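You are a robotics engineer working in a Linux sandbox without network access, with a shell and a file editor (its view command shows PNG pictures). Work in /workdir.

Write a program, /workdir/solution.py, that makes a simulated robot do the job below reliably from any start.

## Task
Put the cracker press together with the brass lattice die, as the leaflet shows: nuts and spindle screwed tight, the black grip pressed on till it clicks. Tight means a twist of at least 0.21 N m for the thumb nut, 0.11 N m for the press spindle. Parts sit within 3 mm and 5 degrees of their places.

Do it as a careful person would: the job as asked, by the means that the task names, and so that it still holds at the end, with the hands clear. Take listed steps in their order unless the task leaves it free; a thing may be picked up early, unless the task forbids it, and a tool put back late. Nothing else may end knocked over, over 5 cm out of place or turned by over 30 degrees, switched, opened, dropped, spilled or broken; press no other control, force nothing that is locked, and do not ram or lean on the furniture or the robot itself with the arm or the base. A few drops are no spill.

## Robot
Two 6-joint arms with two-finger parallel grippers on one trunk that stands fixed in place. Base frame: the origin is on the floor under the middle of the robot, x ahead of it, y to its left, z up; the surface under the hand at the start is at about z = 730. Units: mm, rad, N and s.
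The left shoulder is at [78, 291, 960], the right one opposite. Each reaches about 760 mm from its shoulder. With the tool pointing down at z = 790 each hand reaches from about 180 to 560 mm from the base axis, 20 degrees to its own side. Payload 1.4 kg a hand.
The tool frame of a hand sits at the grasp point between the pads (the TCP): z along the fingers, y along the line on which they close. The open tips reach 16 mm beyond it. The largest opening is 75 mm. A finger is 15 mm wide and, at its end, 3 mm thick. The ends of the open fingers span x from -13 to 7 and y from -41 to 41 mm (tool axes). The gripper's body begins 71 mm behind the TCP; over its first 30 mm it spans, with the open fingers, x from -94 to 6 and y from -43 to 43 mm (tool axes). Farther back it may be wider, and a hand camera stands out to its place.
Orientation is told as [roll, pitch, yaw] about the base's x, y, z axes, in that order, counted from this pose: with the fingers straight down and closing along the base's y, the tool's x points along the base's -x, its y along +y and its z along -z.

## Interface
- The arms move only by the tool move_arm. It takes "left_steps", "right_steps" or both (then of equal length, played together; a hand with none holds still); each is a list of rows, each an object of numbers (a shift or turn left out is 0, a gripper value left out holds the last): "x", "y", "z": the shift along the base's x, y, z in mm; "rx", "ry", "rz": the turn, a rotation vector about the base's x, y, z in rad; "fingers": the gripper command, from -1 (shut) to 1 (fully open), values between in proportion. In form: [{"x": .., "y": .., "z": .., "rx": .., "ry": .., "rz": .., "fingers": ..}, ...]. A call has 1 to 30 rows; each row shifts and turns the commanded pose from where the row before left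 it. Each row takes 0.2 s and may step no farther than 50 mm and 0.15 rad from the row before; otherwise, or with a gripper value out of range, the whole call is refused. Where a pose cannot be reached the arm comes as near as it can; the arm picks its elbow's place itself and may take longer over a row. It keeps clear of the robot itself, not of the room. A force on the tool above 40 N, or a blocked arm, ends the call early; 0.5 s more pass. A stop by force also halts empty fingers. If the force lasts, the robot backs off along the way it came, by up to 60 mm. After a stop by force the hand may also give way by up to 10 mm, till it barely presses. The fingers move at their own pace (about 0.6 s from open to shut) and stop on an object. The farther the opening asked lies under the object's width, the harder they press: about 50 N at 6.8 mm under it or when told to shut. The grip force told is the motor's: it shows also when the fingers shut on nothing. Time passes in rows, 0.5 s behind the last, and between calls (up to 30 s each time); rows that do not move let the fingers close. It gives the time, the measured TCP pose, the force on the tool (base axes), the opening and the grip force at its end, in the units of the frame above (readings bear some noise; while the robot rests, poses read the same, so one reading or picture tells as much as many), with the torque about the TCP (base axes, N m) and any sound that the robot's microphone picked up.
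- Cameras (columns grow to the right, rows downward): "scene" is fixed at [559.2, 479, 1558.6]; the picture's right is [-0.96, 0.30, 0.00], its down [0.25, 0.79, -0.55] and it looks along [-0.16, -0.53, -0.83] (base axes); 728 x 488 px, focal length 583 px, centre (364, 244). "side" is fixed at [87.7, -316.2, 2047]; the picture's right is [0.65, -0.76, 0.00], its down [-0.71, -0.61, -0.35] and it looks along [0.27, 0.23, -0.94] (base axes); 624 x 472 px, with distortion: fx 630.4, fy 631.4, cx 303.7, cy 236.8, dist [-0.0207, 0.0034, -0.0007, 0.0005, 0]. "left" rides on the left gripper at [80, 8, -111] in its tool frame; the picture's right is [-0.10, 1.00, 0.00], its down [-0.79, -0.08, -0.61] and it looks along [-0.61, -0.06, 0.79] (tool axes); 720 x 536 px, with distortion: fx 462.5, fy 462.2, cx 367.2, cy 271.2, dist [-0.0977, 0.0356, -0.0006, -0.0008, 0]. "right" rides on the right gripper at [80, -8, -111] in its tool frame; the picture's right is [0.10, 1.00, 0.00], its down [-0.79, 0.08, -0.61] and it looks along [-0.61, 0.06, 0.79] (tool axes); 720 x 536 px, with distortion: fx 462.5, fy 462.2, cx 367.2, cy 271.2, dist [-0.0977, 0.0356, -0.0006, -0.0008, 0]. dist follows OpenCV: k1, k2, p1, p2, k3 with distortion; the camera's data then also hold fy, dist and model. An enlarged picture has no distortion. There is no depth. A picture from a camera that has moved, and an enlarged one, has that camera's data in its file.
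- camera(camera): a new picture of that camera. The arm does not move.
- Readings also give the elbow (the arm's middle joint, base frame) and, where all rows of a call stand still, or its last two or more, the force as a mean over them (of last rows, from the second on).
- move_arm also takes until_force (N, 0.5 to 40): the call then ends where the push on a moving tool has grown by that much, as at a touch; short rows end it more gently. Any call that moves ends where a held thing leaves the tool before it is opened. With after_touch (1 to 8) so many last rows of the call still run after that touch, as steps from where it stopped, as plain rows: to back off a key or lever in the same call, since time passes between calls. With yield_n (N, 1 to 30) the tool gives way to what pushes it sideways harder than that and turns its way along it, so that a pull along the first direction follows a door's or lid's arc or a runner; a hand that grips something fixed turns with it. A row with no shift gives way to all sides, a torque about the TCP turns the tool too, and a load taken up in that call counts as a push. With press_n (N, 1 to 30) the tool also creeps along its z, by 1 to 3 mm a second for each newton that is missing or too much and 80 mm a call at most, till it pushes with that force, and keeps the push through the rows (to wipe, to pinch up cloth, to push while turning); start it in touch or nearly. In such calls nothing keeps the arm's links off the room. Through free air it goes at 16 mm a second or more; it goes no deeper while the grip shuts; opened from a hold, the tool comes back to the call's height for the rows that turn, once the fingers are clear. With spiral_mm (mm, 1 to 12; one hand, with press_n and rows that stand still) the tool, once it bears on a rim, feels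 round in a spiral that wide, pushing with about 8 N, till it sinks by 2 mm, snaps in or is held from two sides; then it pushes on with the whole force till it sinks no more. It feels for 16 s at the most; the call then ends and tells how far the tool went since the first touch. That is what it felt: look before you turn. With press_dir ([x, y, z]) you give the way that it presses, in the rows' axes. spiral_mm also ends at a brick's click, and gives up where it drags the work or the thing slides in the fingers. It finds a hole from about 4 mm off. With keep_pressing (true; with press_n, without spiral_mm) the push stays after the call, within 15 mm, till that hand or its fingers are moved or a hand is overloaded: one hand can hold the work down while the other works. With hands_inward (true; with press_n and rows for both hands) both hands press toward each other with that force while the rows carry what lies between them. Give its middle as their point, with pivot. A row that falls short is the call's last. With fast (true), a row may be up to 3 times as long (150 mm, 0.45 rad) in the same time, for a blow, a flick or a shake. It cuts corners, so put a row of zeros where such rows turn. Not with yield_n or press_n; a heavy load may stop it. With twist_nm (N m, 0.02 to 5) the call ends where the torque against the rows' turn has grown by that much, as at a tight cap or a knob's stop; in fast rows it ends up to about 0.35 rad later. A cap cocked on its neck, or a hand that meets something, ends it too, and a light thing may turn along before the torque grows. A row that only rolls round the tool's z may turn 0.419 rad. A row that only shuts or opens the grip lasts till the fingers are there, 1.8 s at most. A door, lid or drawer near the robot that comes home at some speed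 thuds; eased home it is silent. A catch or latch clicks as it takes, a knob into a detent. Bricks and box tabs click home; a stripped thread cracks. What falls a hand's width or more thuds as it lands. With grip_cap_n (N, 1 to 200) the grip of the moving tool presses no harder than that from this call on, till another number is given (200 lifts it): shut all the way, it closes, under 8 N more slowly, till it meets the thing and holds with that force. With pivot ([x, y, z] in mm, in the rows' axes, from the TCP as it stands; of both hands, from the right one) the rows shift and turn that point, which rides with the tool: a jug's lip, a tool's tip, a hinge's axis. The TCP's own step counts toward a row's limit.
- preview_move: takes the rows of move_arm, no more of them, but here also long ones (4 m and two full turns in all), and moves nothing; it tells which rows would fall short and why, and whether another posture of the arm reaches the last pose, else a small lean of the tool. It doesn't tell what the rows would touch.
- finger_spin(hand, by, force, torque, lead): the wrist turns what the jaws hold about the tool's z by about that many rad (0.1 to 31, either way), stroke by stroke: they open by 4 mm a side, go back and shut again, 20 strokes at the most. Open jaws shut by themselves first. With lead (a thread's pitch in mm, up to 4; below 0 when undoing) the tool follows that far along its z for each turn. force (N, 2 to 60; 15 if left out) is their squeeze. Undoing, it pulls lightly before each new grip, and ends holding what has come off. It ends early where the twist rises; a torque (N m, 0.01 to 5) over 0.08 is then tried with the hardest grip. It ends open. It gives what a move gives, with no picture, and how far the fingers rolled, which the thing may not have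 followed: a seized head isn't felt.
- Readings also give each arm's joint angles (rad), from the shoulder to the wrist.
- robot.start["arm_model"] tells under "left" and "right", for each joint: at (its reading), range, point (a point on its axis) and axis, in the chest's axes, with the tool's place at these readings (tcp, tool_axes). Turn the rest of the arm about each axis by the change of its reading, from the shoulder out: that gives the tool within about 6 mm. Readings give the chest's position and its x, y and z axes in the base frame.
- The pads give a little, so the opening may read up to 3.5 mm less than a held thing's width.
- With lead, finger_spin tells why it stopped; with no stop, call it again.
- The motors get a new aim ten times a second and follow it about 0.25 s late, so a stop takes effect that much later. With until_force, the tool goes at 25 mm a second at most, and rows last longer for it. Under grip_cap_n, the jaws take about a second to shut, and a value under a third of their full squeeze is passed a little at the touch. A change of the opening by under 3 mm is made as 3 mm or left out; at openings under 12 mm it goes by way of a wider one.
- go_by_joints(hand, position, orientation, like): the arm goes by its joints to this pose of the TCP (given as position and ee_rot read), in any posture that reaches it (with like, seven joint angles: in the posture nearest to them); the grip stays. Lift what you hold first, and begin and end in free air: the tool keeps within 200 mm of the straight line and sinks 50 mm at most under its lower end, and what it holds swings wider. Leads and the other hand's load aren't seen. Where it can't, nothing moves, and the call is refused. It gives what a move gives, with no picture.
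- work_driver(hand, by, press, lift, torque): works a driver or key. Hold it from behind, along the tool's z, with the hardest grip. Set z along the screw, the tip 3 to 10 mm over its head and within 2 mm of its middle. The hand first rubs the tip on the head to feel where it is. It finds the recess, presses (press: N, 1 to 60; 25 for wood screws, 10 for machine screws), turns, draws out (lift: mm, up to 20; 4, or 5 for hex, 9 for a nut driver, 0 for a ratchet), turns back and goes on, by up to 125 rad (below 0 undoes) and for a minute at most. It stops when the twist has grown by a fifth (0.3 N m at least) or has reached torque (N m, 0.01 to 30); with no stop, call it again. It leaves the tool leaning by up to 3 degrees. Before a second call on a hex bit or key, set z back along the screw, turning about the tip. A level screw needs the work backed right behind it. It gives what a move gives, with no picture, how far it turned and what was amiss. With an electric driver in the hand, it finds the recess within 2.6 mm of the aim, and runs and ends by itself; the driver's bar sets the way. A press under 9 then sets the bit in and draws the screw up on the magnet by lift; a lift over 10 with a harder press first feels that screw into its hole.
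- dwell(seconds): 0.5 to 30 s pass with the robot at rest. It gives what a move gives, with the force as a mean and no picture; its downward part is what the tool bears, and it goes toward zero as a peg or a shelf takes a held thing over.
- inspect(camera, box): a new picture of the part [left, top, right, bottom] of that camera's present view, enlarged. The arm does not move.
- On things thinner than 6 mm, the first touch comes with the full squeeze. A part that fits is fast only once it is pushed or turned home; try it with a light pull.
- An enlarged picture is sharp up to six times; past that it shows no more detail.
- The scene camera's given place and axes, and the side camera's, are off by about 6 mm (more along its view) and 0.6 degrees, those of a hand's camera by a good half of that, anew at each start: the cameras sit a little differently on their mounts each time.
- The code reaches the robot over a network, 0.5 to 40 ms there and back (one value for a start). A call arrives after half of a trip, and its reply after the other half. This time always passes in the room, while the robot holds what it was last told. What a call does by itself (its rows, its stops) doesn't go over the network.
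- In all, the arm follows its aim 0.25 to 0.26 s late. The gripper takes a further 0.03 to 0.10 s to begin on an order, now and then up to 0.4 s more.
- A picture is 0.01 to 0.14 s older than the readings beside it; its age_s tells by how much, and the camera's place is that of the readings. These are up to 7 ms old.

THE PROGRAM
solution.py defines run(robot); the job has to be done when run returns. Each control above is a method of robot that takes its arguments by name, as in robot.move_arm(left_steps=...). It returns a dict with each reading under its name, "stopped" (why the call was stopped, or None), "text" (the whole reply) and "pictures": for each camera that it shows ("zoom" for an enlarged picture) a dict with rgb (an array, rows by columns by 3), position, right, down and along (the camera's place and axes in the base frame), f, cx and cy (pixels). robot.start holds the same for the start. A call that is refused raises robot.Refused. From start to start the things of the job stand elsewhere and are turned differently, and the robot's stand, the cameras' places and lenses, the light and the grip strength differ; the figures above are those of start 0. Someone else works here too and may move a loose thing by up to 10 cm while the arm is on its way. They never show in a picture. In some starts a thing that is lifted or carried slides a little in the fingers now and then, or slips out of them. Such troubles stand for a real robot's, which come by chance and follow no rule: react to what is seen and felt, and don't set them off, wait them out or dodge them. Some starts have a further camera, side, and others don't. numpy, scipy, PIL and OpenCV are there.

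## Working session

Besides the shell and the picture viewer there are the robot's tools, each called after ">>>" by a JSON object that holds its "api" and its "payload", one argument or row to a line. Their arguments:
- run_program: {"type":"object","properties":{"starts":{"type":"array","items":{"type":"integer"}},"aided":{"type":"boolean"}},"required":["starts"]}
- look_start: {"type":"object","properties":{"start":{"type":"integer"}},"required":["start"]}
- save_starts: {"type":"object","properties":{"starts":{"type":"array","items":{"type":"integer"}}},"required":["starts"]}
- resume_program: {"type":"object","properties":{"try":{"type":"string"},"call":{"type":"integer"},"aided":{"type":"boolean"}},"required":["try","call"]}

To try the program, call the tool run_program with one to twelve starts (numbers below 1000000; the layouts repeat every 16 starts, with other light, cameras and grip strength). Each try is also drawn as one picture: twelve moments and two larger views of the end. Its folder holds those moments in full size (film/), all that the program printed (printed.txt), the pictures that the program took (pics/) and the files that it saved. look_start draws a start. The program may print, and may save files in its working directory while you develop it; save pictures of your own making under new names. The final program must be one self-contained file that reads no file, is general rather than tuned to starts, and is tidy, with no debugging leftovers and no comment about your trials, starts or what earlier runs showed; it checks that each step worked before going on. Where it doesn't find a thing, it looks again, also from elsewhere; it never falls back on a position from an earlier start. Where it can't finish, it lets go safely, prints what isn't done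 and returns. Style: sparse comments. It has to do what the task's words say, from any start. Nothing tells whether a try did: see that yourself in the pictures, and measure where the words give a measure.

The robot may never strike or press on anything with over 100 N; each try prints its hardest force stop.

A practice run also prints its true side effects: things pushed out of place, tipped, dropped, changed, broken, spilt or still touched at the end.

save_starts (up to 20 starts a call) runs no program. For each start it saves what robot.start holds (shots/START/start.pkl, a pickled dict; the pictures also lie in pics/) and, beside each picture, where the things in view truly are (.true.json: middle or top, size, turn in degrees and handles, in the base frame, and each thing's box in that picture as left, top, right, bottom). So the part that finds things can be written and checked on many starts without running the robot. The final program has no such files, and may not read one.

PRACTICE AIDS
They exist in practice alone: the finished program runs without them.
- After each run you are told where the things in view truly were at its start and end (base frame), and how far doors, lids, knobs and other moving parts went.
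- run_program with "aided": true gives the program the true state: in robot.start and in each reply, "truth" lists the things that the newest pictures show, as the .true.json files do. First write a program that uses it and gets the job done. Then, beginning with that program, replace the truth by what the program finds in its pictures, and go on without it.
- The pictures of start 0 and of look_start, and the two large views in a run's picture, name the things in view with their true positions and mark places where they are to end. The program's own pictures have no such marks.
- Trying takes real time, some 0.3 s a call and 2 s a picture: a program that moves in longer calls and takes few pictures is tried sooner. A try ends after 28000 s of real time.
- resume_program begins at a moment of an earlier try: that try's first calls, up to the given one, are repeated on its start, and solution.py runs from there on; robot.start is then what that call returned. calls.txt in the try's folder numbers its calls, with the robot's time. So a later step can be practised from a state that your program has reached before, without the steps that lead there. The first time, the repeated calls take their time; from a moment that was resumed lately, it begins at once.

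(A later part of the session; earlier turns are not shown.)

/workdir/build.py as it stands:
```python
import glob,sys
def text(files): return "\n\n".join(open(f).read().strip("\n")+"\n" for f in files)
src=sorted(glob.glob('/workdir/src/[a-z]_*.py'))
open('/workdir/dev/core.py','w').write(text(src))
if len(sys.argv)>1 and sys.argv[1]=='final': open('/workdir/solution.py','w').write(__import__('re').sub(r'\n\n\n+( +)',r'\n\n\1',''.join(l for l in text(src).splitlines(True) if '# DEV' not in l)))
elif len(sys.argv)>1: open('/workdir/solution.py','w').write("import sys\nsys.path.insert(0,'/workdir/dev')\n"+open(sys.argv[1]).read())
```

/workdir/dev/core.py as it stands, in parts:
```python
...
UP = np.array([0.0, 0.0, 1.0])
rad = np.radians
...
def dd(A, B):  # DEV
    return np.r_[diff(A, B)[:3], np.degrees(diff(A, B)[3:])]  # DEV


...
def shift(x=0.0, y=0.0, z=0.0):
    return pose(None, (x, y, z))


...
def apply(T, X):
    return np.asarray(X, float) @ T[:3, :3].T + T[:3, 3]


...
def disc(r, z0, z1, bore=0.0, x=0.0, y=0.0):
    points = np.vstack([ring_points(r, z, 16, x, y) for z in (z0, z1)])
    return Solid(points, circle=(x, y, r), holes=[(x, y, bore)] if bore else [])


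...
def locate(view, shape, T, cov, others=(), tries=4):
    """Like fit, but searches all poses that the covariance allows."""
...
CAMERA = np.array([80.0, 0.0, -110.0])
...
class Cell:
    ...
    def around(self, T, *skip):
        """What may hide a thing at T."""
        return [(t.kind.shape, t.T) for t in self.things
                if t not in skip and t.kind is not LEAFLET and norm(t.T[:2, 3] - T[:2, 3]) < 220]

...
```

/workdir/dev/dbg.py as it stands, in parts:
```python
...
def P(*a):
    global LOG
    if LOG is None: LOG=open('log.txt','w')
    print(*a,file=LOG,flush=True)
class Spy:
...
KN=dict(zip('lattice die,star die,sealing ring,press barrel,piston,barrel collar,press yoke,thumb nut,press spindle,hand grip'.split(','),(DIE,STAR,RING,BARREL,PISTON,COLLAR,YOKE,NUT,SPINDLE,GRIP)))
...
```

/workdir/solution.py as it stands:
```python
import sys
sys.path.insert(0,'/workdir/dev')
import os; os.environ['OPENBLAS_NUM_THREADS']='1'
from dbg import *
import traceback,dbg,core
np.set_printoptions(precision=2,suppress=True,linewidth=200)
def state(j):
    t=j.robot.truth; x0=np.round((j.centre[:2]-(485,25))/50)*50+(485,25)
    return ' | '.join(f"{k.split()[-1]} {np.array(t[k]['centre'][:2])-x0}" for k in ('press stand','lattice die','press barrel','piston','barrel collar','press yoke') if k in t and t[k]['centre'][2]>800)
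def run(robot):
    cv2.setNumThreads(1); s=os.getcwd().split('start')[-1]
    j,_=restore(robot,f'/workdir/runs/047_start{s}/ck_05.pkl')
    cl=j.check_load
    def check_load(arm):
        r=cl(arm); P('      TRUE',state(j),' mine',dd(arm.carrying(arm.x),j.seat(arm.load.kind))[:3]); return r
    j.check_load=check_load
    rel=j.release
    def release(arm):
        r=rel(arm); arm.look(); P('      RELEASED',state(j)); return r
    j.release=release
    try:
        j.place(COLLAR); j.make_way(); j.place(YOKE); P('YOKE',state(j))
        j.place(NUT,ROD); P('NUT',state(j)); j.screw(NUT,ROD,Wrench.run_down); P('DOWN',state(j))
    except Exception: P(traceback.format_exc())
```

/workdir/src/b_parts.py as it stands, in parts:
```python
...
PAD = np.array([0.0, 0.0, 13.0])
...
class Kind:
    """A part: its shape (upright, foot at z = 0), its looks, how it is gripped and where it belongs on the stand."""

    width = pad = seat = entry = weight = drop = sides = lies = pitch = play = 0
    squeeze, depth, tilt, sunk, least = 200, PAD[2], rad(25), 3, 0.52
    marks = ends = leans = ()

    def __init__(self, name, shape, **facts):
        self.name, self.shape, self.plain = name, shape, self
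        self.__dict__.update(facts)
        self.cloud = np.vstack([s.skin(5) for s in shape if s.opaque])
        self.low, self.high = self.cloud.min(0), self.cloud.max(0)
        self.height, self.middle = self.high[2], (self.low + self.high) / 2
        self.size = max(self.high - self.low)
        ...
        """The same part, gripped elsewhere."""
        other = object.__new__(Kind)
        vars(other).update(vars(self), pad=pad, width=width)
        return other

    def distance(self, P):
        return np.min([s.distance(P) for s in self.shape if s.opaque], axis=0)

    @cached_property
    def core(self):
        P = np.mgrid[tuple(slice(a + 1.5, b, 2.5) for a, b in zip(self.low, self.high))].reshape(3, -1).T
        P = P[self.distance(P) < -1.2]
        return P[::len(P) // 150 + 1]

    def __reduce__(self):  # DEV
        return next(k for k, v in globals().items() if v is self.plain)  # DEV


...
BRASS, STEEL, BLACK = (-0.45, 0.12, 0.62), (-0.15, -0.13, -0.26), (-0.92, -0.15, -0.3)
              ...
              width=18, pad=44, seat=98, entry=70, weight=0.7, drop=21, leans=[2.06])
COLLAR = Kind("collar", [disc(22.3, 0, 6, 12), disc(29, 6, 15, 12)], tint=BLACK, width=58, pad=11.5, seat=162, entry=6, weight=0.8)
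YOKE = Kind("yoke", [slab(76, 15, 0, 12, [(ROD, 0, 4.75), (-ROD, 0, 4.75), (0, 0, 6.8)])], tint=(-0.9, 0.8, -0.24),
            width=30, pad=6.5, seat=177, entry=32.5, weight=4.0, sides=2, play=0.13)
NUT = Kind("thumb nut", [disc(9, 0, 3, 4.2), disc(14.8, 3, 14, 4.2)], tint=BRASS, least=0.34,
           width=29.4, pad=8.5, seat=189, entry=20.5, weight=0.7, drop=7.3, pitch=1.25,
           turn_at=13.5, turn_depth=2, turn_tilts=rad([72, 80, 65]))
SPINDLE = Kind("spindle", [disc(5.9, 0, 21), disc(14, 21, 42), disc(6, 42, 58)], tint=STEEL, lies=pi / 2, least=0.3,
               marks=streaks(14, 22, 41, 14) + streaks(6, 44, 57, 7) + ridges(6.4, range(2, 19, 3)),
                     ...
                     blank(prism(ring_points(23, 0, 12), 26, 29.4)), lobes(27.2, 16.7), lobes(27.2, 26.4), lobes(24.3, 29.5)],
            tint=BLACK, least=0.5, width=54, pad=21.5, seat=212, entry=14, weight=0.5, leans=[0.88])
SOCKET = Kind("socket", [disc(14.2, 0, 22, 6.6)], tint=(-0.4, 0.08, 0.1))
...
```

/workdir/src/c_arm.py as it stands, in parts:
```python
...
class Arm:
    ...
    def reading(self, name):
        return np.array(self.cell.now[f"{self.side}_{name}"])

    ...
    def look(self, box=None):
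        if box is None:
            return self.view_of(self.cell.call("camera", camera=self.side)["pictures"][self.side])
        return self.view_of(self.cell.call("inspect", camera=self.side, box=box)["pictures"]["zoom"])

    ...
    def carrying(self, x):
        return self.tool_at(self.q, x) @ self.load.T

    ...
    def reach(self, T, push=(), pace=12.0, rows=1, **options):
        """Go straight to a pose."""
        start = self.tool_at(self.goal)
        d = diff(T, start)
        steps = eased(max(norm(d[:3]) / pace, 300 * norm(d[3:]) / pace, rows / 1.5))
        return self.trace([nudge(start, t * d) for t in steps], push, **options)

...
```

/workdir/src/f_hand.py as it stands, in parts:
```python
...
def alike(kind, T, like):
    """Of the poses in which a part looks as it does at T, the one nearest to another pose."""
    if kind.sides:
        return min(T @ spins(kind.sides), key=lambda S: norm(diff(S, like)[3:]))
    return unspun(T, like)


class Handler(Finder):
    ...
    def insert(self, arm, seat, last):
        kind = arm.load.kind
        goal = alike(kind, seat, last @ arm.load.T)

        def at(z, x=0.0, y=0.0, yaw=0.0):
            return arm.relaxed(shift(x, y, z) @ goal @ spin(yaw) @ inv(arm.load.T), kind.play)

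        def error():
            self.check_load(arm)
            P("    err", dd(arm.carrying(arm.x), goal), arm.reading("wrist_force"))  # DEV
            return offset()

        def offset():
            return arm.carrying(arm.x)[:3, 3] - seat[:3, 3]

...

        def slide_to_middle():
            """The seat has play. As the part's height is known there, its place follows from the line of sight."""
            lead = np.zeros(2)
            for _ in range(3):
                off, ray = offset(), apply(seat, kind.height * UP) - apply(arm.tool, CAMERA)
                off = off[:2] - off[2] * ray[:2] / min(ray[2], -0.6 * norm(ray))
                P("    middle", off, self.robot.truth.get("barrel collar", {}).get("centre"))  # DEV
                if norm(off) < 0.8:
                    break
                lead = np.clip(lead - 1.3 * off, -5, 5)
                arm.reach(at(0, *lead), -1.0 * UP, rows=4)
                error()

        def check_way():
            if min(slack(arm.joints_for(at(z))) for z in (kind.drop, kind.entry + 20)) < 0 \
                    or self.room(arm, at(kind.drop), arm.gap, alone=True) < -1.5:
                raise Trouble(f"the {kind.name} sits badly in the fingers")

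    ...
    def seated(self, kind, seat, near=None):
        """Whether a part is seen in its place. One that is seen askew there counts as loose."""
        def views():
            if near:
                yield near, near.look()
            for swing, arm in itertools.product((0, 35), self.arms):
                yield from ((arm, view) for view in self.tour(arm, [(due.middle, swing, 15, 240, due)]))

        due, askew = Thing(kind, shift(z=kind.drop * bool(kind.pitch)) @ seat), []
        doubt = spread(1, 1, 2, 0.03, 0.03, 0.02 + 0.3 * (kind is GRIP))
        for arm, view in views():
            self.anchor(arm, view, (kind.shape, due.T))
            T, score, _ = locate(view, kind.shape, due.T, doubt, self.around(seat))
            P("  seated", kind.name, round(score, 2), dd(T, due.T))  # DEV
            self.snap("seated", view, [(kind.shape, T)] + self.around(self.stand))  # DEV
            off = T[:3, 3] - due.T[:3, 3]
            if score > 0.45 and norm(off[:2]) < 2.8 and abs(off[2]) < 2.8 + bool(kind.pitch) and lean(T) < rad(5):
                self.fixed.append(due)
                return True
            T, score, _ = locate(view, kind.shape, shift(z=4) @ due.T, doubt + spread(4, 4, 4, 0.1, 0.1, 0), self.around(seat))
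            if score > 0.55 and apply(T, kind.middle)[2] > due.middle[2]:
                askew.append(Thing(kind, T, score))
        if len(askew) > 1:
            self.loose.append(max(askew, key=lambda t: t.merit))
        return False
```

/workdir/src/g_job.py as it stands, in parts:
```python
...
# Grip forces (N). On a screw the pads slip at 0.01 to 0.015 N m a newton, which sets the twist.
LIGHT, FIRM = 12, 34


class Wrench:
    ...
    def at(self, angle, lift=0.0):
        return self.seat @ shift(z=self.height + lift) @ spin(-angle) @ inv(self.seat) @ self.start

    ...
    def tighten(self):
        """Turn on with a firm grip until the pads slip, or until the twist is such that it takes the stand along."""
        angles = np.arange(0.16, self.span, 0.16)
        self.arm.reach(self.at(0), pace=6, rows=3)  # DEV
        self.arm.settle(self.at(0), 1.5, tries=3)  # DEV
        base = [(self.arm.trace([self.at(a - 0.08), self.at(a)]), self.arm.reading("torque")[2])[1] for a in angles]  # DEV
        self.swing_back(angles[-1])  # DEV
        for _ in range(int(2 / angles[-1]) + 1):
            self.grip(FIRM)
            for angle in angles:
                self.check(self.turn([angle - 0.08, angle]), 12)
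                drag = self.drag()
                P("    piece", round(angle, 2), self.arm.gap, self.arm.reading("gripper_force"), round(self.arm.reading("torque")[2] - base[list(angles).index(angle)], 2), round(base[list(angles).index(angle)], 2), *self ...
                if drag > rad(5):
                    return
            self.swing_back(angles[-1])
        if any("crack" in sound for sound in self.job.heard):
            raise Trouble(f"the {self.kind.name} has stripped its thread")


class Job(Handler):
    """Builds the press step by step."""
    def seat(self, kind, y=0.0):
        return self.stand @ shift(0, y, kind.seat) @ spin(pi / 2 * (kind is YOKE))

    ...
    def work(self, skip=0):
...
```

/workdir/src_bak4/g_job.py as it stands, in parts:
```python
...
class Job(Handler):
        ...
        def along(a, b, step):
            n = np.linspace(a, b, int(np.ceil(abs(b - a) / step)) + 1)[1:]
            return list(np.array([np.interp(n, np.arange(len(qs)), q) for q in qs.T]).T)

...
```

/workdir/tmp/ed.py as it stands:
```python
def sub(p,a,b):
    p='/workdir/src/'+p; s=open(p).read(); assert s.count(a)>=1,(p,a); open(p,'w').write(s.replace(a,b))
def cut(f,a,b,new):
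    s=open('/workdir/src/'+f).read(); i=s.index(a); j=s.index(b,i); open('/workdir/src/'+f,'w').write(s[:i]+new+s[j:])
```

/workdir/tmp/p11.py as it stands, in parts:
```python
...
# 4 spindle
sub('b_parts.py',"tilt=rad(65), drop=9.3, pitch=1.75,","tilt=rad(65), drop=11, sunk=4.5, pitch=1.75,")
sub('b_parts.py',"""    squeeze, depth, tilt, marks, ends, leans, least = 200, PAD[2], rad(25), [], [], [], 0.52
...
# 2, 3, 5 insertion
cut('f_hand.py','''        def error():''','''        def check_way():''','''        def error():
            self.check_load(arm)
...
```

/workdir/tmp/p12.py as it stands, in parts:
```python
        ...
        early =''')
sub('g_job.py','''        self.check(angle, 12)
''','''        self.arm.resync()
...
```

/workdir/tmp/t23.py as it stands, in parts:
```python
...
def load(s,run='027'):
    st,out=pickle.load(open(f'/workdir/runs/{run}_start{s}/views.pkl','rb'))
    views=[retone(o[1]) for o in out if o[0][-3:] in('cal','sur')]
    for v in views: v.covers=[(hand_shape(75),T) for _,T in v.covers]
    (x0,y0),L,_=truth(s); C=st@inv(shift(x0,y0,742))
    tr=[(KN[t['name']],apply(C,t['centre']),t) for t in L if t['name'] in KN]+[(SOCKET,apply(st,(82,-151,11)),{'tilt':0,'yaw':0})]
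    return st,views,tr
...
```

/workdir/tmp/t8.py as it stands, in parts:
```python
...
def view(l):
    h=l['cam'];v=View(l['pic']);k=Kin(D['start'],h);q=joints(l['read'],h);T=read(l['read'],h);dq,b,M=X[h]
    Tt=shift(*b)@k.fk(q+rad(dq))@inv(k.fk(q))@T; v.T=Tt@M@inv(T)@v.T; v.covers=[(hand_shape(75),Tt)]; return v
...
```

```bash
cd /workdir; cat > tmp/p13.py <<'EOF'
from ed import *
sub('b_parts.py',"""    squeeze, depth, tilt, sunk, least = 200, PAD[2], rad(25), 3, 0.52
""","""    squeeze, depth, tilt, sunk, least, farther = 200, PAD[2], rad(25), 3, 0.52, 1.3
""")
sub('b_parts.py','''    @cached_property
    def core(self):''','''    def apparent(self, T, eye):
        """Where the part seems to be from a hand's camera, as its rounded rims make it look small."""
        away = apply(T, self.middle) - eye
        return shift(*self.farther * away[:2] / norm(away)) @ T

    @cached_property
    def core(self):''')
sub('b_parts.py',"""COLLAR = Kind("collar", [disc(22.3, 0, 6, 12), disc(29, 6, 15, 12)], tint=BLACK, width=58, pad=11.5, seat=162, entry=6, weight=0.8)""",
"""COLLAR = Kind("collar", [disc(22.3, 0, 6, 12), disc(29, 6, 15, 12)], tint=BLACK, farther=3.4,
              width=58, pad=11.5, seat=162, entry=6, weight=0.8)""")
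sub('b_parts.py',"tint=BRASS, least=0.34,","tint=BRASS, least=0.34, farther=2.2,")
sub('b_parts.py',"lies=pi / 2, least=0.3,","lies=pi / 2, least=0.3, farther=1.8,")
sub('b_parts.py',"tint=BLACK, least=0.5,","tint=BLACK, least=0.5, farther=1.8,")
sub('f_hand.py',"goal = alike(kind, seat, last @ arm.load.T)","goal = kind.apparent(alike(kind, seat, last @ arm.load.T), apply(last, CAMERA))")
sub('f_hand.py',"return arm.carrying(arm.x)[:3, 3] - seat[:3, 3]","return arm.carrying(arm.x)[:3, 3] - goal[:3, 3]")
cut('f_hand.py','        def slide_to_middle():','        def check_way():','''        def slide_to_middle():
            """Take out the play that the part has on its seat."""
            lead = np.zeros(2)
            for _ in range(4):
                if norm(offset()[:2]) < 1:
                    break
                lead -= np.clip(1.2 * offset()[:2], -2, 2)
                arm.reach(at(0, *lead), -1.0 * UP, rows=4)
                error()

''')
sub('f_hand.py','''            T, score, _ = locate(view, kind.shape, due.T, doubt, self.around(seat))
            P("  seated", kind.name, round(score, 2), dd(T, due.T))  # DEV''','''            expected = kind.apparent(due.T, view.eye)
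            T, score, _ = locate(view, kind.shape, expected, doubt, self.around(seat))
            P("  seated", kind.name, round(score, 2), dd(T, expected))  # DEV''')
sub('f_hand.py',"off = T[:3, 3] - due.T[:3, 3]","off = T[:3, 3] - expected[:3, 3]")
sub('g_job.py','''LIGHT, FIRM = 12, 34
''','''LIGHT, FIRM = 12, 34
AMPLE_TWIST = 0.5  # N m as read, the joints' friction included
''')
sub('g_job.py','''"""Turn on with a firm grip until the pads slip, or until the twist is such that it takes the stand along."""''','''"""Turn on with a firm grip until the pads slip, the twist reads ample or it takes the stand along."""''')
sub('g_job.py',"if drag > rad(5):",'''if self.arm.reading("torque")[2] > AMPLE_TWIST or drag > rad(5):''')
EOF
cd tmp; python3 p13.py; cd ..; cat > tmp/e11.py <<'EOF'
import os; os.environ['OPENBLAS_NUM_THREADS']='1'
from dbg import *
import traceback,dbg,core
np.set_printoptions(precision=1,suppress=True,linewidth=200)
NM={v.name:k for k,v in KN.items()}
def state(j):
    t=j.robot.truth; x0=np.round((j.centre[:2]-(485,25))/50)*50+(485,25)
    return ' | '.join(f"{k.split()[-1]} {np.array(t[k]['centre'][:2])-x0}" for k in ('lattice die','sealing ring','press barrel','piston','barrel collar','press yoke') if k in t and t[k]['centre'][2]>800)
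def run(robot):
    cv2.setNumThreads(1); j=Job(Spy(robot))
    cl=j.check_load
    def check_load(arm):
        r=cl(arm); P('      TRUE',state(j)); return r
    j.check_load=check_load
    rel=j.release
    def release(arm):
        r=rel(arm); arm.look(); P('      RELEASED',state(j)); return r
    j.release=release
    steps=list(j.steps())[:9]; j.steps=lambda:steps
    try: j.work()
    except Exception: P(traceback.format_exc())
EOF
python3 build.py tmp/e11.py; cd tmp; OPENBLAS_NUM_THREADS=1 python3 t33.py 33 2>&1 | tail -3
```

```text
33 2 cpu 21 sim 1464
```

>>> {"api": "run_program", "payload": {
  "starts": [65,71,66,76,87,72],
  "aided": true
}}

```text
start 65: the program ran to its end; ended at 0 s after 0 calls; force stops 0; side effects: none; picture: runs/051_start65/film.png
truly, at the start (base frame, mm): lattice die middle [441.0, 287.0, 759.0], turned -16.0 degrees; sealing ring middle [312.0, 172.0, 746.0], turned -26.0 degrees; press barrel middle [565.0, 175.0, 782.0], turned -90.0 degrees; piston middle [465.0, 175.0, 767.0], turned -90.0 degrees; barrel collar middle [585.0, 260.0, 749.0], turned -157.0 degrees; press yoke middle [368.0, 43.0, 748.0], turned 82.0 degrees; thumb nut middle [336.0, -88.0, 749.0], turned -148.0 degrees; thumb nut middle [325.0, -292.0, 740.0], turned 25.0 degrees; press spindle middle [404.0, -225.0, 756.0], turned 158.0 degrees; hand grip middle [523.0, -277.0, 757.0], turned 40.0 degrees; star die middle [350.0, 265.0, 759.0], turned -90.0 degrees; press stand middle [485.0, 25.0, 847.0], turned -90.0 degrees; plywood work board middle [570.0, 25.0, 747.0], turned -90.0 degrees
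truly, at the end (base frame, mm): lattice die middle [441.0, 287.0, 759.0], turned -16.0 degrees; sealing ring middle [312.0, 172.0, 746.0], turned -26.0 degrees; press barrel middle [565.0, 175.0, 782.0], turned -90.0 degrees; piston middle [465.0, 175.0, 767.0], turned -90.0 degrees; barrel collar middle [585.0, 260.0, 749.0], turned -157.0 degrees; press yoke middle [368.0, 43.0, 748.0], turned 82.0 degrees; thumb nut middle [336.0, -88.0, 749.0], turned -148.0 degrees; thumb nut middle [325.0, -292.0, 740.0], turned 25.0 degrees; press spindle middle [404.0, -225.0, 756.0], turned 158.0 degrees; hand grip middle [523.0, -277.0, 757.0], turned 40.0 degrees; star die middle [350.0, 265.0, 759.0], turned -90.0 degrees; press stand middle [485.0, 25.0, 847.0], turned -90.0 degrees; plywood work board middle [570.0, 25.0, 747.0], turned -90.0 degrees

start 71: the program ran to its end; ended at 0 s after 0 calls; force stops 0; side effects: none; picture: runs/051_start71/film.png
truly, at the start (base frame, mm): lattice die middle [495.0, 165.0, 759.0], turned -90.0 degrees; sealing ring middle [366.0, -212.0, 746.0], turned -155.0 degrees; press barrel middle [615.0, 75.0, 782.0], turned -90.0 degrees; piston middle [515.0, 75.0, 767.0], turned -90.0 degrees; barrel collar middle [601.0, 200.0, 749.0], turned 28.0 degrees; press yoke middle [362.0, -68.0, 748.0], turned 79.0 degrees; thumb nut middle [451.0, -342.0, 749.0], turned -108.0 degrees; thumb nut middle [383.0, -390.0, 743.0], turned -172.0 degrees; press spindle middle [523.0, -264.0, 756.0], turned -131.0 degrees; hand grip middle [519.0, -342.0, 757.0], turned -63.0 degrees; star die middle [400.0, 165.0, 759.0], turned -90.0 degrees; orange t-shirt middle [610.0, -528.0, 752.0], its own corners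 (two of the hem, then the upper outer ends) [[633.0, -579.0, 733.0], [604.0, -524.0, 732.0], [672.0, -496.0, 731.0], [495.0, -572.0, 731.0]], the middle of its top edge [575.0, -483.0, 732.0], 22% lying open
truly, at the end (base frame, mm): lattice die middle [495.0, 165.0, 759.0], turned -90.0 degrees; sealing ring middle [366.0, -212.0, 746.0], turned -155.0 degrees; press barrel middle [615.0, 75.0, 782.0], turned -90.0 degrees; piston middle [515.0, 75.0, 767.0], turned -90.0 degrees; barrel collar middle [601.0, 200.0, 749.0], turned 28.0 degrees; press yoke middle [362.0, -68.0, 748.0], turned 79.0 degrees; thumb nut middle [451.0, -342.0, 749.0], turned -108.0 degrees; thumb nut middle [383.0, -390.0, 743.0], turned -172.0 degrees; press spindle middle [523.0, -264.0, 756.0], turned -131.0 degrees; hand grip middle [519.0, -342.0, 757.0], turned -63.0 degrees; star die middle [400.0, 165.0, 759.0], turned -90.0 degrees; orange t-shirt middle [610.0, -528.0, 752.0], its own corners (two of the hem, then the upper outer ends) [[633.0, -579.0, 733.0], [604.0, -524.0, 732.0], [672.0, -496.0, 731.0], [495.0, -572.0, 731.0]], the middle of its top edge [575.0, -483.0, 732.0], 22% lying open

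start 66: the program ran to its end; ended at 0 s after 0 calls; force stops 0; side effects: none; picture: runs/051_start66/film.png
truly, at the start (base frame, mm): lattice die middle [465.0, 222.0, 759.0], turned 168.0 degrees; sealing ring middle [384.0, 89.0, 746.0], turned 100.0 degrees; press barrel middle [579.0, 178.0, 782.0], turned 55.0 degrees; piston middle [485.0, 111.0, 767.0], turned -19.0 degrees; barrel collar middle [582.0, 267.0, 749.0], turned 6.0 degrees; press yoke middle [355.0, -35.0, 748.0], turned -90.0 degrees; thumb nut middle [367.0, -286.0, 749.0], turned 60.0 degrees; thumb nut middle [605.0, -114.0, 749.0], turned -8.0 degrees; press spindle middle [540.0, -278.0, 756.0], turned -15.0 degrees; hand grip middle [441.0, -156.0, 757.0], turned -12.0 degrees; star die middle [350.0, 215.0, 759.0], turned -90.0 degrees; press stand middle [485.0, -25.0, 847.0], turned -90.0 degrees; orange t-shirt middle [560.0, -478.0, 752.0], its own corners (two of the hem, then the upper outer ends) [[583.0, -529.0, 733.0], [554.0, -474.0, 732.0], [622.0, -446.0, 731.0], [445.0, -522.0, 731.0]], the middle of its top edge [525.0, -433.0, 732.0], 22% lying open; plywood work board middle [570.0, -25.0, 747.0], turned -90.0 degrees; folded teal t-shirt middle [443.0, -777.0, 761.0], turned -89.0 degrees; folded teal t-shirt middle [454.0, -784.0, 740.0], turned -91.0 degrees
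truly, at the end (base frame, mm): lattice die middle [465.0, 222.0, 759.0], turned 168.0 degrees; sealing ring middle [384.0, 89.0, 746.0], turned 100.0 degrees; press barrel middle [579.0, 178.0, 782.0], turned 55.0 degrees; piston middle [485.0, 111.0, 767.0], turned -19.0 degrees; barrel collar middle [582.0, 267.0, 749.0], turned 6.0 degrees; press yoke middle [355.0, -35.0, 748.0], turned -90.0 degrees; thumb nut middle [367.0, -286.0, 749.0], turned 60.0 degrees; thumb nut middle [605.0, -114.0, 749.0], turned -8.0 degrees; press spindle middle [540.0, -278.0, 756.0], turned -15.0 degrees; hand grip middle [441.0, -156.0, 757.0], turned -12.0 degrees; star die middle [350.0, 215.0, 759.0], turned -90.0 degrees; press stand middle [485.0, -25.0, 847.0], turned -90.0 degrees; orange t-shirt middle [560.0, -478.0, 752.0], its own corners (two of the hem, then the upper outer ends) [[583.0, -529.0, 733.0], [554.0, -474.0, 732.0], [622.0, -446.0, 731.0], [445.0, -522.0, 731.0]], the middle of its top edge [525.0, -433.0, 732.0], 22% lying open; plywood work board middle [570.0, -25.0, 747.0], turned -90.0 degrees; folded teal t-shirt middle [443.0, -777.0, 761.0], turned -89.0 degrees; folded teal t-shirt middle [454.0, -784.0, 740.0], turned -91.0 degrees

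start 76: the program ran to its end; ended at 0 s after 0 calls; force stops 0; side effects: none; picture: runs/051_start76/film.png
truly, at the start (base frame, mm): lattice die middle [522.0, 152.0, 759.0], turned 136.0 degrees; sealing ring middle [382.0, 36.0, 746.0], turned 99.0 degrees; press barrel middle [501.0, 45.0, 782.0], turned 106.0 degrees; piston middle [641.0, -156.0, 767.0], turned 103.0 degrees; barrel collar middle [659.0, 163.0, 749.0], turned -146.0 degrees; press yoke middle [405.0, -135.0, 748.0], turned -90.0 degrees; thumb nut middle [367.0, -403.0, 749.0], turned 101.0 degrees; thumb nut middle [525.0, -446.0, 737.0], turned -176.0 degrees; press spindle middle [385.0, -258.0, 756.0], turned 82.0 degrees; hand grip middle [524.0, -264.0, 757.0], turned 119.0 degrees; press stand middle [535.0, -125.0, 847.0], turned -90.0 degrees; star die middle [400.0, 115.0, 759.0], turned -90.0 degrees; plywood work board middle [620.0, -125.0, 747.0], turned -90.0 degrees
truly, at the end (base frame, mm): lattice die middle [522.0, 152.0, 759.0], turned 136.0 degrees; sealing ring middle [382.0, 36.0, 746.0], turned 99.0 degrees; press barrel middle [501.0, 45.0, 782.0], turned 106.0 degrees; piston middle [641.0, -156.0, 767.0], turned 103.0 degrees; barrel collar middle [659.0, 163.0, 749.0], turned -146.0 degrees; press yoke middle [405.0, -135.0, 748.0], turned -90.0 degrees; thumb nut middle [367.0, -403.0, 749.0], turned 101.0 degrees; thumb nut middle [525.0, -446.0, 737.0], turned -176.0 degrees; press spindle middle [385.0, -258.0, 756.0], turned 82.0 degrees; hand grip middle [524.0, -264.0, 757.0], turned 119.0 degrees; press stand middle [535.0, -125.0, 847.0], turned -90.0 degrees; star die middle [400.0, 115.0, 759.0], turned -90.0 degrees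; plywood work board middle [620.0, -125.0, 747.0], turned -90.0 degrees

start 87: the program ran to its end; ended at 0 s after 0 calls; force stops 0; side effects: none; picture: runs/051_start87/film.png
truly, at the start (base frame, mm): lattice die middle [495.0, 165.0, 759.0], turned -90.0 degrees; sealing ring middle [366.0, -212.0, 746.0], turned -155.0 degrees; press barrel middle [615.0, 75.0, 782.0], turned -90.0 degrees; piston middle [515.0, 75.0, 767.0], turned -90.0 degrees; barrel collar middle [601.0, 200.0, 749.0], turned 28.0 degrees; press yoke middle [362.0, -68.0, 748.0], turned 79.0 degrees; thumb nut middle [451.0, -342.0, 749.0], turned -108.0 degrees; thumb nut middle [383.0, -390.0, 743.0], turned -172.0 degrees; press spindle middle [523.0, -264.0, 756.0], turned -131.0 degrees; hand grip middle [519.0, -342.0, 757.0], turned -63.0 degrees; press stand middle [535.0, -75.0, 847.0], turned -90.0 degrees; star die middle [400.0, 165.0, 759.0], turned -90.0 degrees; plywood work board middle [620.0, -75.0, 747.0], turned -90.0 degrees
truly, at the end (base frame, mm): lattice die middle [495.0, 165.0, 759.0], turned -90.0 degrees; sealing ring middle [366.0, -212.0, 746.0], turned -155.0 degrees; press barrel middle [615.0, 75.0, 782.0], turned -90.0 degrees; piston middle [515.0, 75.0, 767.0], turned -90.0 degrees; barrel collar middle [601.0, 200.0, 749.0], turned 28.0 degrees; press yoke middle [362.0, -68.0, 748.0], turned 79.0 degrees; thumb nut middle [451.0, -342.0, 749.0], turned -108.0 degrees; thumb nut middle [383.0, -390.0, 743.0], turned -172.0 degrees; press spindle middle [523.0, -264.0, 756.0], turned -131.0 degrees; hand grip middle [519.0, -342.0, 757.0], turned -63.0 degrees; press stand middle [535.0, -75.0, 847.0], turned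 -90.0 degrees; star die middle [400.0, 165.0, 759.0], turned -90.0 degrees; plywood work board middle [620.0, -75.0, 747.0], turned -90.0 degrees

start 72: the program ran to its end; ended at 0 s after 0 calls; force stops 0; side effects: none; picture: runs/051_start72/film.png
truly, at the start (base frame, mm): lattice die middle [355.0, -20.0, 759.0], turned -107.0 degrees; sealing ring middle [338.0, 108.0, 746.0], turned 75.0 degrees; press barrel middle [463.0, 265.0, 782.0], turned -131.0 degrees; piston middle [469.0, 150.0, 767.0], turned -180.0 degrees; barrel collar middle [587.0, 231.0, 749.0], turned -160.0 degrees; press yoke middle [573.0, -28.0, 748.0], turned 87.0 degrees; thumb nut middle [531.0, -158.0, 749.0], turned -38.0 degrees; thumb nut middle [579.0, -208.0, 749.0], turned -176.0 degrees; press spindle middle [537.0, -262.0, 756.0], turned -59.0 degrees; hand grip middle [464.0, -290.0, 757.0], turned -45.0 degrees; star die middle [350.0, 215.0, 759.0], turned -90.0 degrees; orange t-shirt middle [560.0, -478.0, 752.0], its own corners (two of the hem, then the upper outer ends) [[583.0, -529.0, 733.0], [554.0, -474.0, 732.0], [622.0, -446.0, 731.0], [445.0, -522.0, 731.0]], the middle of its top edge [525.0, -433.0, 732.0], 22% lying open; folded teal t-shirt middle [443.0, -777.0, 761.0], turned -89.0 degrees; folded teal t-shirt middle [454.0, -784.0, 740.0], turned -91.0 degrees
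truly, at the end (base frame, mm): lattice die middle [355.0, -20.0, 759.0], turned -107.0 degrees; sealing ring middle [338.0, 108.0, 746.0], turned 75.0 degrees; press barrel middle [463.0, 265.0, 782.0], turned -131.0 degrees; piston middle [469.0, 150.0, 767.0], turned -180.0 degrees; barrel collar middle [587.0, 231.0, 749.0], turned -160.0 degrees; press yoke middle [573.0, -28.0, 748.0], turned 87.0 degrees; thumb nut middle [531.0, -158.0, 749.0], turned -38.0 degrees; thumb nut middle [579.0, -208.0, 749.0], turned -176.0 degrees; press spindle middle [537.0, -262.0, 756.0], turned -59.0 degrees; hand grip middle [464.0, -290.0, 757.0], turned -45.0 degrees; star die middle [350.0, 215.0, 759.0], turned -90.0 degrees; orange t-shirt middle [560.0, -478.0, 752.0], its own corners (two of the hem, then the upper outer ends) [[583.0, -529.0, 733.0], [554.0, -474.0, 732.0], [622.0, -446.0, 731.0], [445.0, -522.0, 731.0]], the middle of its top edge [525.0, -433.0, 732.0], 22% lying open; folded teal t-shirt middle [443.0, -777.0, 761.0], turned -89.0 degrees; folded teal t-shirt middle [454.0, -784.0, 740.0], turned -91.0 degrees
```

```bash
cd /workdir; tail -3 runs/051_start65/log.txt | cut -c1-200; sed -i "s/    steps=list(j.steps())\[:9\]/    j.mark=lambda i,n:P('=====',i,n,j.robot.n); steps=list(j.steps())[:9]/" tmp/e11.py; grep -n "j.mark" tmp/e11.py; python3 build.py tmp/e11.py
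```

```text
    ~~~~~~~~~~~^^^^^^^^^^^^^^^^^^^^^^^^^^^^^^^^^^^^^^^^^^^^^^
AttributeError: Can't get local object 'run.<locals>.check_load'

19:    j.mark=lambda i,n:P('=====',i,n,j.robot.n); steps=list(j.steps())[:9]; j.steps=lambda:steps
```

>>> {"api": "run_program", "payload": {
  "starts": [65,71,76,72],
  "aided": true
}}

```text
start 65: the program ran to its end; ended at 470 s after 354 calls; force stops 0; side effects: none; picture: runs/052_start65/film.png
truly, at the start (base frame, mm): lattice die middle [441.0, 287.0, 759.0], turned -16.0 degrees; sealing ring middle [312.0, 172.0, 746.0], turned -26.0 degrees; press barrel middle [565.0, 175.0, 782.0], turned -90.0 degrees; piston middle [465.0, 175.0, 767.0], turned -90.0 degrees; barrel collar middle [585.0, 260.0, 749.0], turned -157.0 degrees; press yoke middle [368.0, 43.0, 748.0], turned 82.0 degrees; thumb nut middle [336.0, -88.0, 749.0], turned -148.0 degrees; thumb nut middle [325.0, -292.0, 740.0], turned 25.0 degrees; press spindle middle [404.0, -225.0, 756.0], turned 158.0 degrees; hand grip middle [523.0, -277.0, 757.0], turned 40.0 degrees; star die middle [350.0, 265.0, 759.0], turned -90.0 degrees; press stand middle [485.0, 25.0, 847.0], turned -90.0 degrees; plywood work board middle [570.0, 25.0, 747.0], turned -90.0 degrees
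truly, at the end (base frame, mm): lattice die middle [484.0, 26.0, 823.0], turned -15.0 degrees; sealing ring middle [485.0, 26.0, 826.0], turned -5.0 degrees; press barrel middle [484.0, 25.0, 870.0], turned -135.0 degrees; piston middle [484.0, 25.0, 865.0], turned -104.0 degrees; barrel collar middle [484.0, 24.0, 911.0], turned 165.0 degrees; press yoke middle [485.0, 25.0, 925.0], turned 90.0 degrees; thumb nut middle [485.0, 85.0, 945.0], turned -119.0 degrees; thumb nut middle [325.0, -292.0, 740.0], turned 25.0 degrees; press spindle middle [405.0, -222.0, 756.0], turned 72.0 degrees; hand grip middle [523.0, -277.0, 757.0], turned 40.0 degrees; star die middle [350.0, 265.0, 759.0], turned -90.0 degrees; orange t-shirt middle [560.0, -428.0, 752.0], its own corners (two of the hem, then the upper outer ends) [[583.0, -479.0, 733.0], [554.0, -424.0, 732.0], [622.0, -396.0, 731.0], [445.0, -472.0, 731.0]], the middle of its top edge [525.0, -383.0, 732.0], 22% lying open; folded teal t-shirt middle [443.0, -727.0, 761.0], turned -89.0 degrees; folded teal t-shirt middle [454.0, -734.0, 740.0], turned -91.0 degrees

start 71: the program ran to its end; ended at 361 s after 288 calls; force stops 0; side effects: none; picture: runs/052_start71/film.png
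truly, at the start (base frame, mm): lattice die middle [495.0, 165.0, 759.0], turned -90.0 degrees; sealing ring middle [366.0, -212.0, 746.0], turned -155.0 degrees; press barrel middle [615.0, 75.0, 782.0], turned -90.0 degrees; piston middle [515.0, 75.0, 767.0], turned -90.0 degrees; barrel collar middle [601.0, 200.0, 749.0], turned 28.0 degrees; press yoke middle [362.0, -68.0, 748.0], turned 79.0 degrees; thumb nut middle [451.0, -342.0, 749.0], turned -108.0 degrees; thumb nut middle [383.0, -390.0, 743.0], turned -172.0 degrees; press spindle middle [523.0, -264.0, 756.0], turned -131.0 degrees; hand grip middle [519.0, -342.0, 757.0], turned -63.0 degrees; star die middle [400.0, 165.0, 759.0], turned -90.0 degrees; orange t-shirt middle [610.0, -528.0, 752.0], its own corners (two of the hem, then the upper outer ends) [[633.0, -579.0, 733.0], [604.0, -524.0, 732.0], [672.0, -496.0, 731.0], [495.0, -572.0, 731.0]], the middle of its top edge [575.0, -483.0, 732.0], 22% lying open
truly, at the end (base frame, mm): lattice die middle [535.0, -75.0, 823.0], turned -136.0 degrees; sealing ring middle [535.0, -76.0, 826.0], turned -177.0 degrees; press barrel middle [535.0, -76.0, 870.0], turned -75.0 degrees; piston middle [536.0, -75.0, 865.0], turned -105.0 degrees; barrel collar middle [536.0, -75.0, 911.0], turned 21.0 degrees; press yoke middle [535.0, -75.0, 925.0], turned 90.0 degrees; thumb nut middle [536.0, -15.0, 945.0], turned -78.0 degrees; thumb nut middle [384.0, -391.0, 742.0], turned -172.0 degrees; press spindle middle [521.0, -262.0, 756.0], turned 142.0 degrees; hand grip middle [519.0, -342.0, 757.0], turned -63.0 degrees; star die middle [400.0, 165.0, 759.0], turned -90.0 degrees; orange t-shirt middle [610.0, -528.0, 752.0], its own corners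 (two of the hem, then the upper outer ends) [[633.0, -579.0, 733.0], [604.0, -524.0, 732.0], [672.0, -496.0, 731.0], [495.0, -572.0, 731.0]], the middle of its top edge [575.0, -483.0, 732.0], 22% lying open

start 76: the program ran to its end; ended at 390 s after 295 calls; force stops 0; side effects: none; picture: runs/052_start76/film.png
truly, at the start (base frame, mm): lattice die middle [522.0, 152.0, 759.0], turned 136.0 degrees; sealing ring middle [382.0, 36.0, 746.0], turned 99.0 degrees; press barrel middle [501.0, 45.0, 782.0], turned 106.0 degrees; piston middle [641.0, -156.0, 767.0], turned 103.0 degrees; barrel collar middle [659.0, 163.0, 749.0], turned -146.0 degrees; press yoke middle [405.0, -135.0, 748.0], turned -90.0 degrees; thumb nut middle [367.0, -403.0, 749.0], turned 101.0 degrees; thumb nut middle [525.0, -446.0, 737.0], turned -176.0 degrees; press spindle middle [385.0, -258.0, 756.0], turned 82.0 degrees; hand grip middle [524.0, -264.0, 757.0], turned 119.0 degrees; press stand middle [535.0, -125.0, 847.0], turned -90.0 degrees; star die middle [400.0, 115.0, 759.0], turned -90.0 degrees; plywood work board middle [620.0, -125.0, 747.0], turned -90.0 degrees
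truly, at the end (base frame, mm): lattice die middle [535.0, -125.0, 823.0], turned 144.0 degrees; sealing ring middle [534.0, -126.0, 826.0], turned 53.0 degrees; press barrel middle [535.0, -125.0, 870.0], turned 68.0 degrees; piston middle [534.0, -126.0, 865.0], turned 81.0 degrees; barrel collar middle [534.0, -124.0, 911.0], turned -154.0 degrees; press yoke middle [534.0, -125.0, 925.0], turned 90.0 degrees; thumb nut middle [535.0, -65.0, 945.0], turned 145.0 degrees; thumb nut middle [525.0, -446.0, 737.0], turned -176.0 degrees; press spindle middle [382.0, -258.0, 756.0], turned 170.0 degrees; hand grip middle [524.0, -264.0, 757.0], turned 119.0 degrees; star die middle [400.0, 115.0, 759.0], turned -90.0 degrees; orange t-shirt middle [610.0, -578.0, 752.0], its own corners (two of the hem, then the upper outer ends) [[633.0, -629.0, 733.0], [604.0, -574.0, 732.0], [672.0, -546.0, 731.0], [495.0, -622.0, 731.0]], the middle of its top edge [575.0, -533.0, 732.0], 22% lying open; press stand middle [535.0, -125.0, 847.0], turned -90.0 degrees

start 72: the program ran to its end; ended at 531 s after 367 calls; force stops 0; side effects: none; picture: runs/052_start72/film.png
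truly, at the start (base frame, mm): lattice die middle [355.0, -20.0, 759.0], turned -107.0 degrees; sealing ring middle [338.0, 108.0, 746.0], turned 75.0 degrees; press barrel middle [463.0, 265.0, 782.0], turned -131.0 degrees; piston middle [469.0, 150.0, 767.0], turned -180.0 degrees; barrel collar middle [587.0, 231.0, 749.0], turned -160.0 degrees; press yoke middle [573.0, -28.0, 748.0], turned 87.0 degrees; thumb nut middle [531.0, -158.0, 749.0], turned -38.0 degrees; thumb nut middle [579.0, -208.0, 749.0], turned -176.0 degrees; press spindle middle [537.0, -262.0, 756.0], turned -59.0 degrees; hand grip middle [464.0, -290.0, 757.0], turned -45.0 degrees; star die middle [350.0, 215.0, 759.0], turned -90.0 degrees; orange t-shirt middle [560.0, -478.0, 752.0], its own corners (two of the hem, then the upper outer ends) [[583.0, -529.0, 733.0], [554.0, -474.0, 732.0], [622.0, -446.0, 731.0], [445.0, -522.0, 731.0]], the middle of its top edge [525.0, -433.0, 732.0], 22% lying open; folded teal t-shirt middle [443.0, -777.0, 761.0], turned -89.0 degrees; folded teal t-shirt middle [454.0, -784.0, 740.0], turned -91.0 degrees
truly, at the end (base frame, mm): lattice die middle [485.0, -25.0, 823.0], turned -144.0 degrees; sealing ring middle [484.0, -26.0, 826.0], turned 15.0 degrees; press barrel middle [485.0, -25.0, 870.0], turned 177.0 degrees; piston middle [484.0, -25.0, 865.0], turned 160.0 degrees; barrel collar middle [485.0, -23.0, 911.0], turned 163.0 degrees; press yoke middle [484.0, -25.0, 925.0], turned 90.0 degrees; thumb nut middle [485.0, 35.0, 945.0], turned -7.0 degrees; thumb nut middle [579.0, -208.0, 749.0], turned -176.0 degrees; press spindle middle [535.0, -264.0, 756.0], turned -148.0 degrees; hand grip middle [464.0, -290.0, 757.0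], turned -45.0 degrees; star die middle [350.0, 215.0, 759.0], turned -90.0 degrees; orange t-shirt middle [560.0, -478.0, 752.0], its own corners (two of the hem, then the upper outer ends) [[583.0, -529.0, 733.0], [554.0, -474.0, 732.0], [622.0, -446.0, 731.0], [445.0, -522.0, 731.0]], the middle of its top edge [525.0, -433.0, 732.0], 22% lying open
```

```bash
cd /workdir; ls; cat build.py; wc -l src/*.py; ls runs | tail -8
```

```text
build.py
dev
pics
runs
shots
solution.py
src
src_bak1
src_bak2
src_bak3
src_bak4
src_bak5
src_bak6
src_bak7
start0
tmp
import glob,sys
def text(files): return "\n\n".join(open(f).read().strip("\n")+"\n" for f in files)
src=sorted(glob.glob('/workdir/src/[a-z]_*.py'))
open('/workdir/dev/core.py','w').write(text(src))
if len(sys.argv)>1 and sys.argv[1]=='final': open('/workdir/solution.py','w').write(__import__('re').sub(r'\n\n\n+( +)',r'\n\n\1',''.join(l for l in text(src).splitlines(True) if '# DEV' not in l)))
elif len(sys.argv)>1: open('/workdir/solution.py','w').write("import sys\nsys.path.insert(0,'/workdir/dev')\n"+open(sys.argv[1]).read())
  429 src/a_geo.py
  121 src/b_parts.py
  329 src/c_arm.py
  248 src/d_cell.py
  387 src/e_find.py
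  287 src/f_hand.py
  333 src/g_job.py
 2134 total
051_start71
051_start72
051_start76
051_start87
052_start65
052_start71
052_start72
052_start76
```

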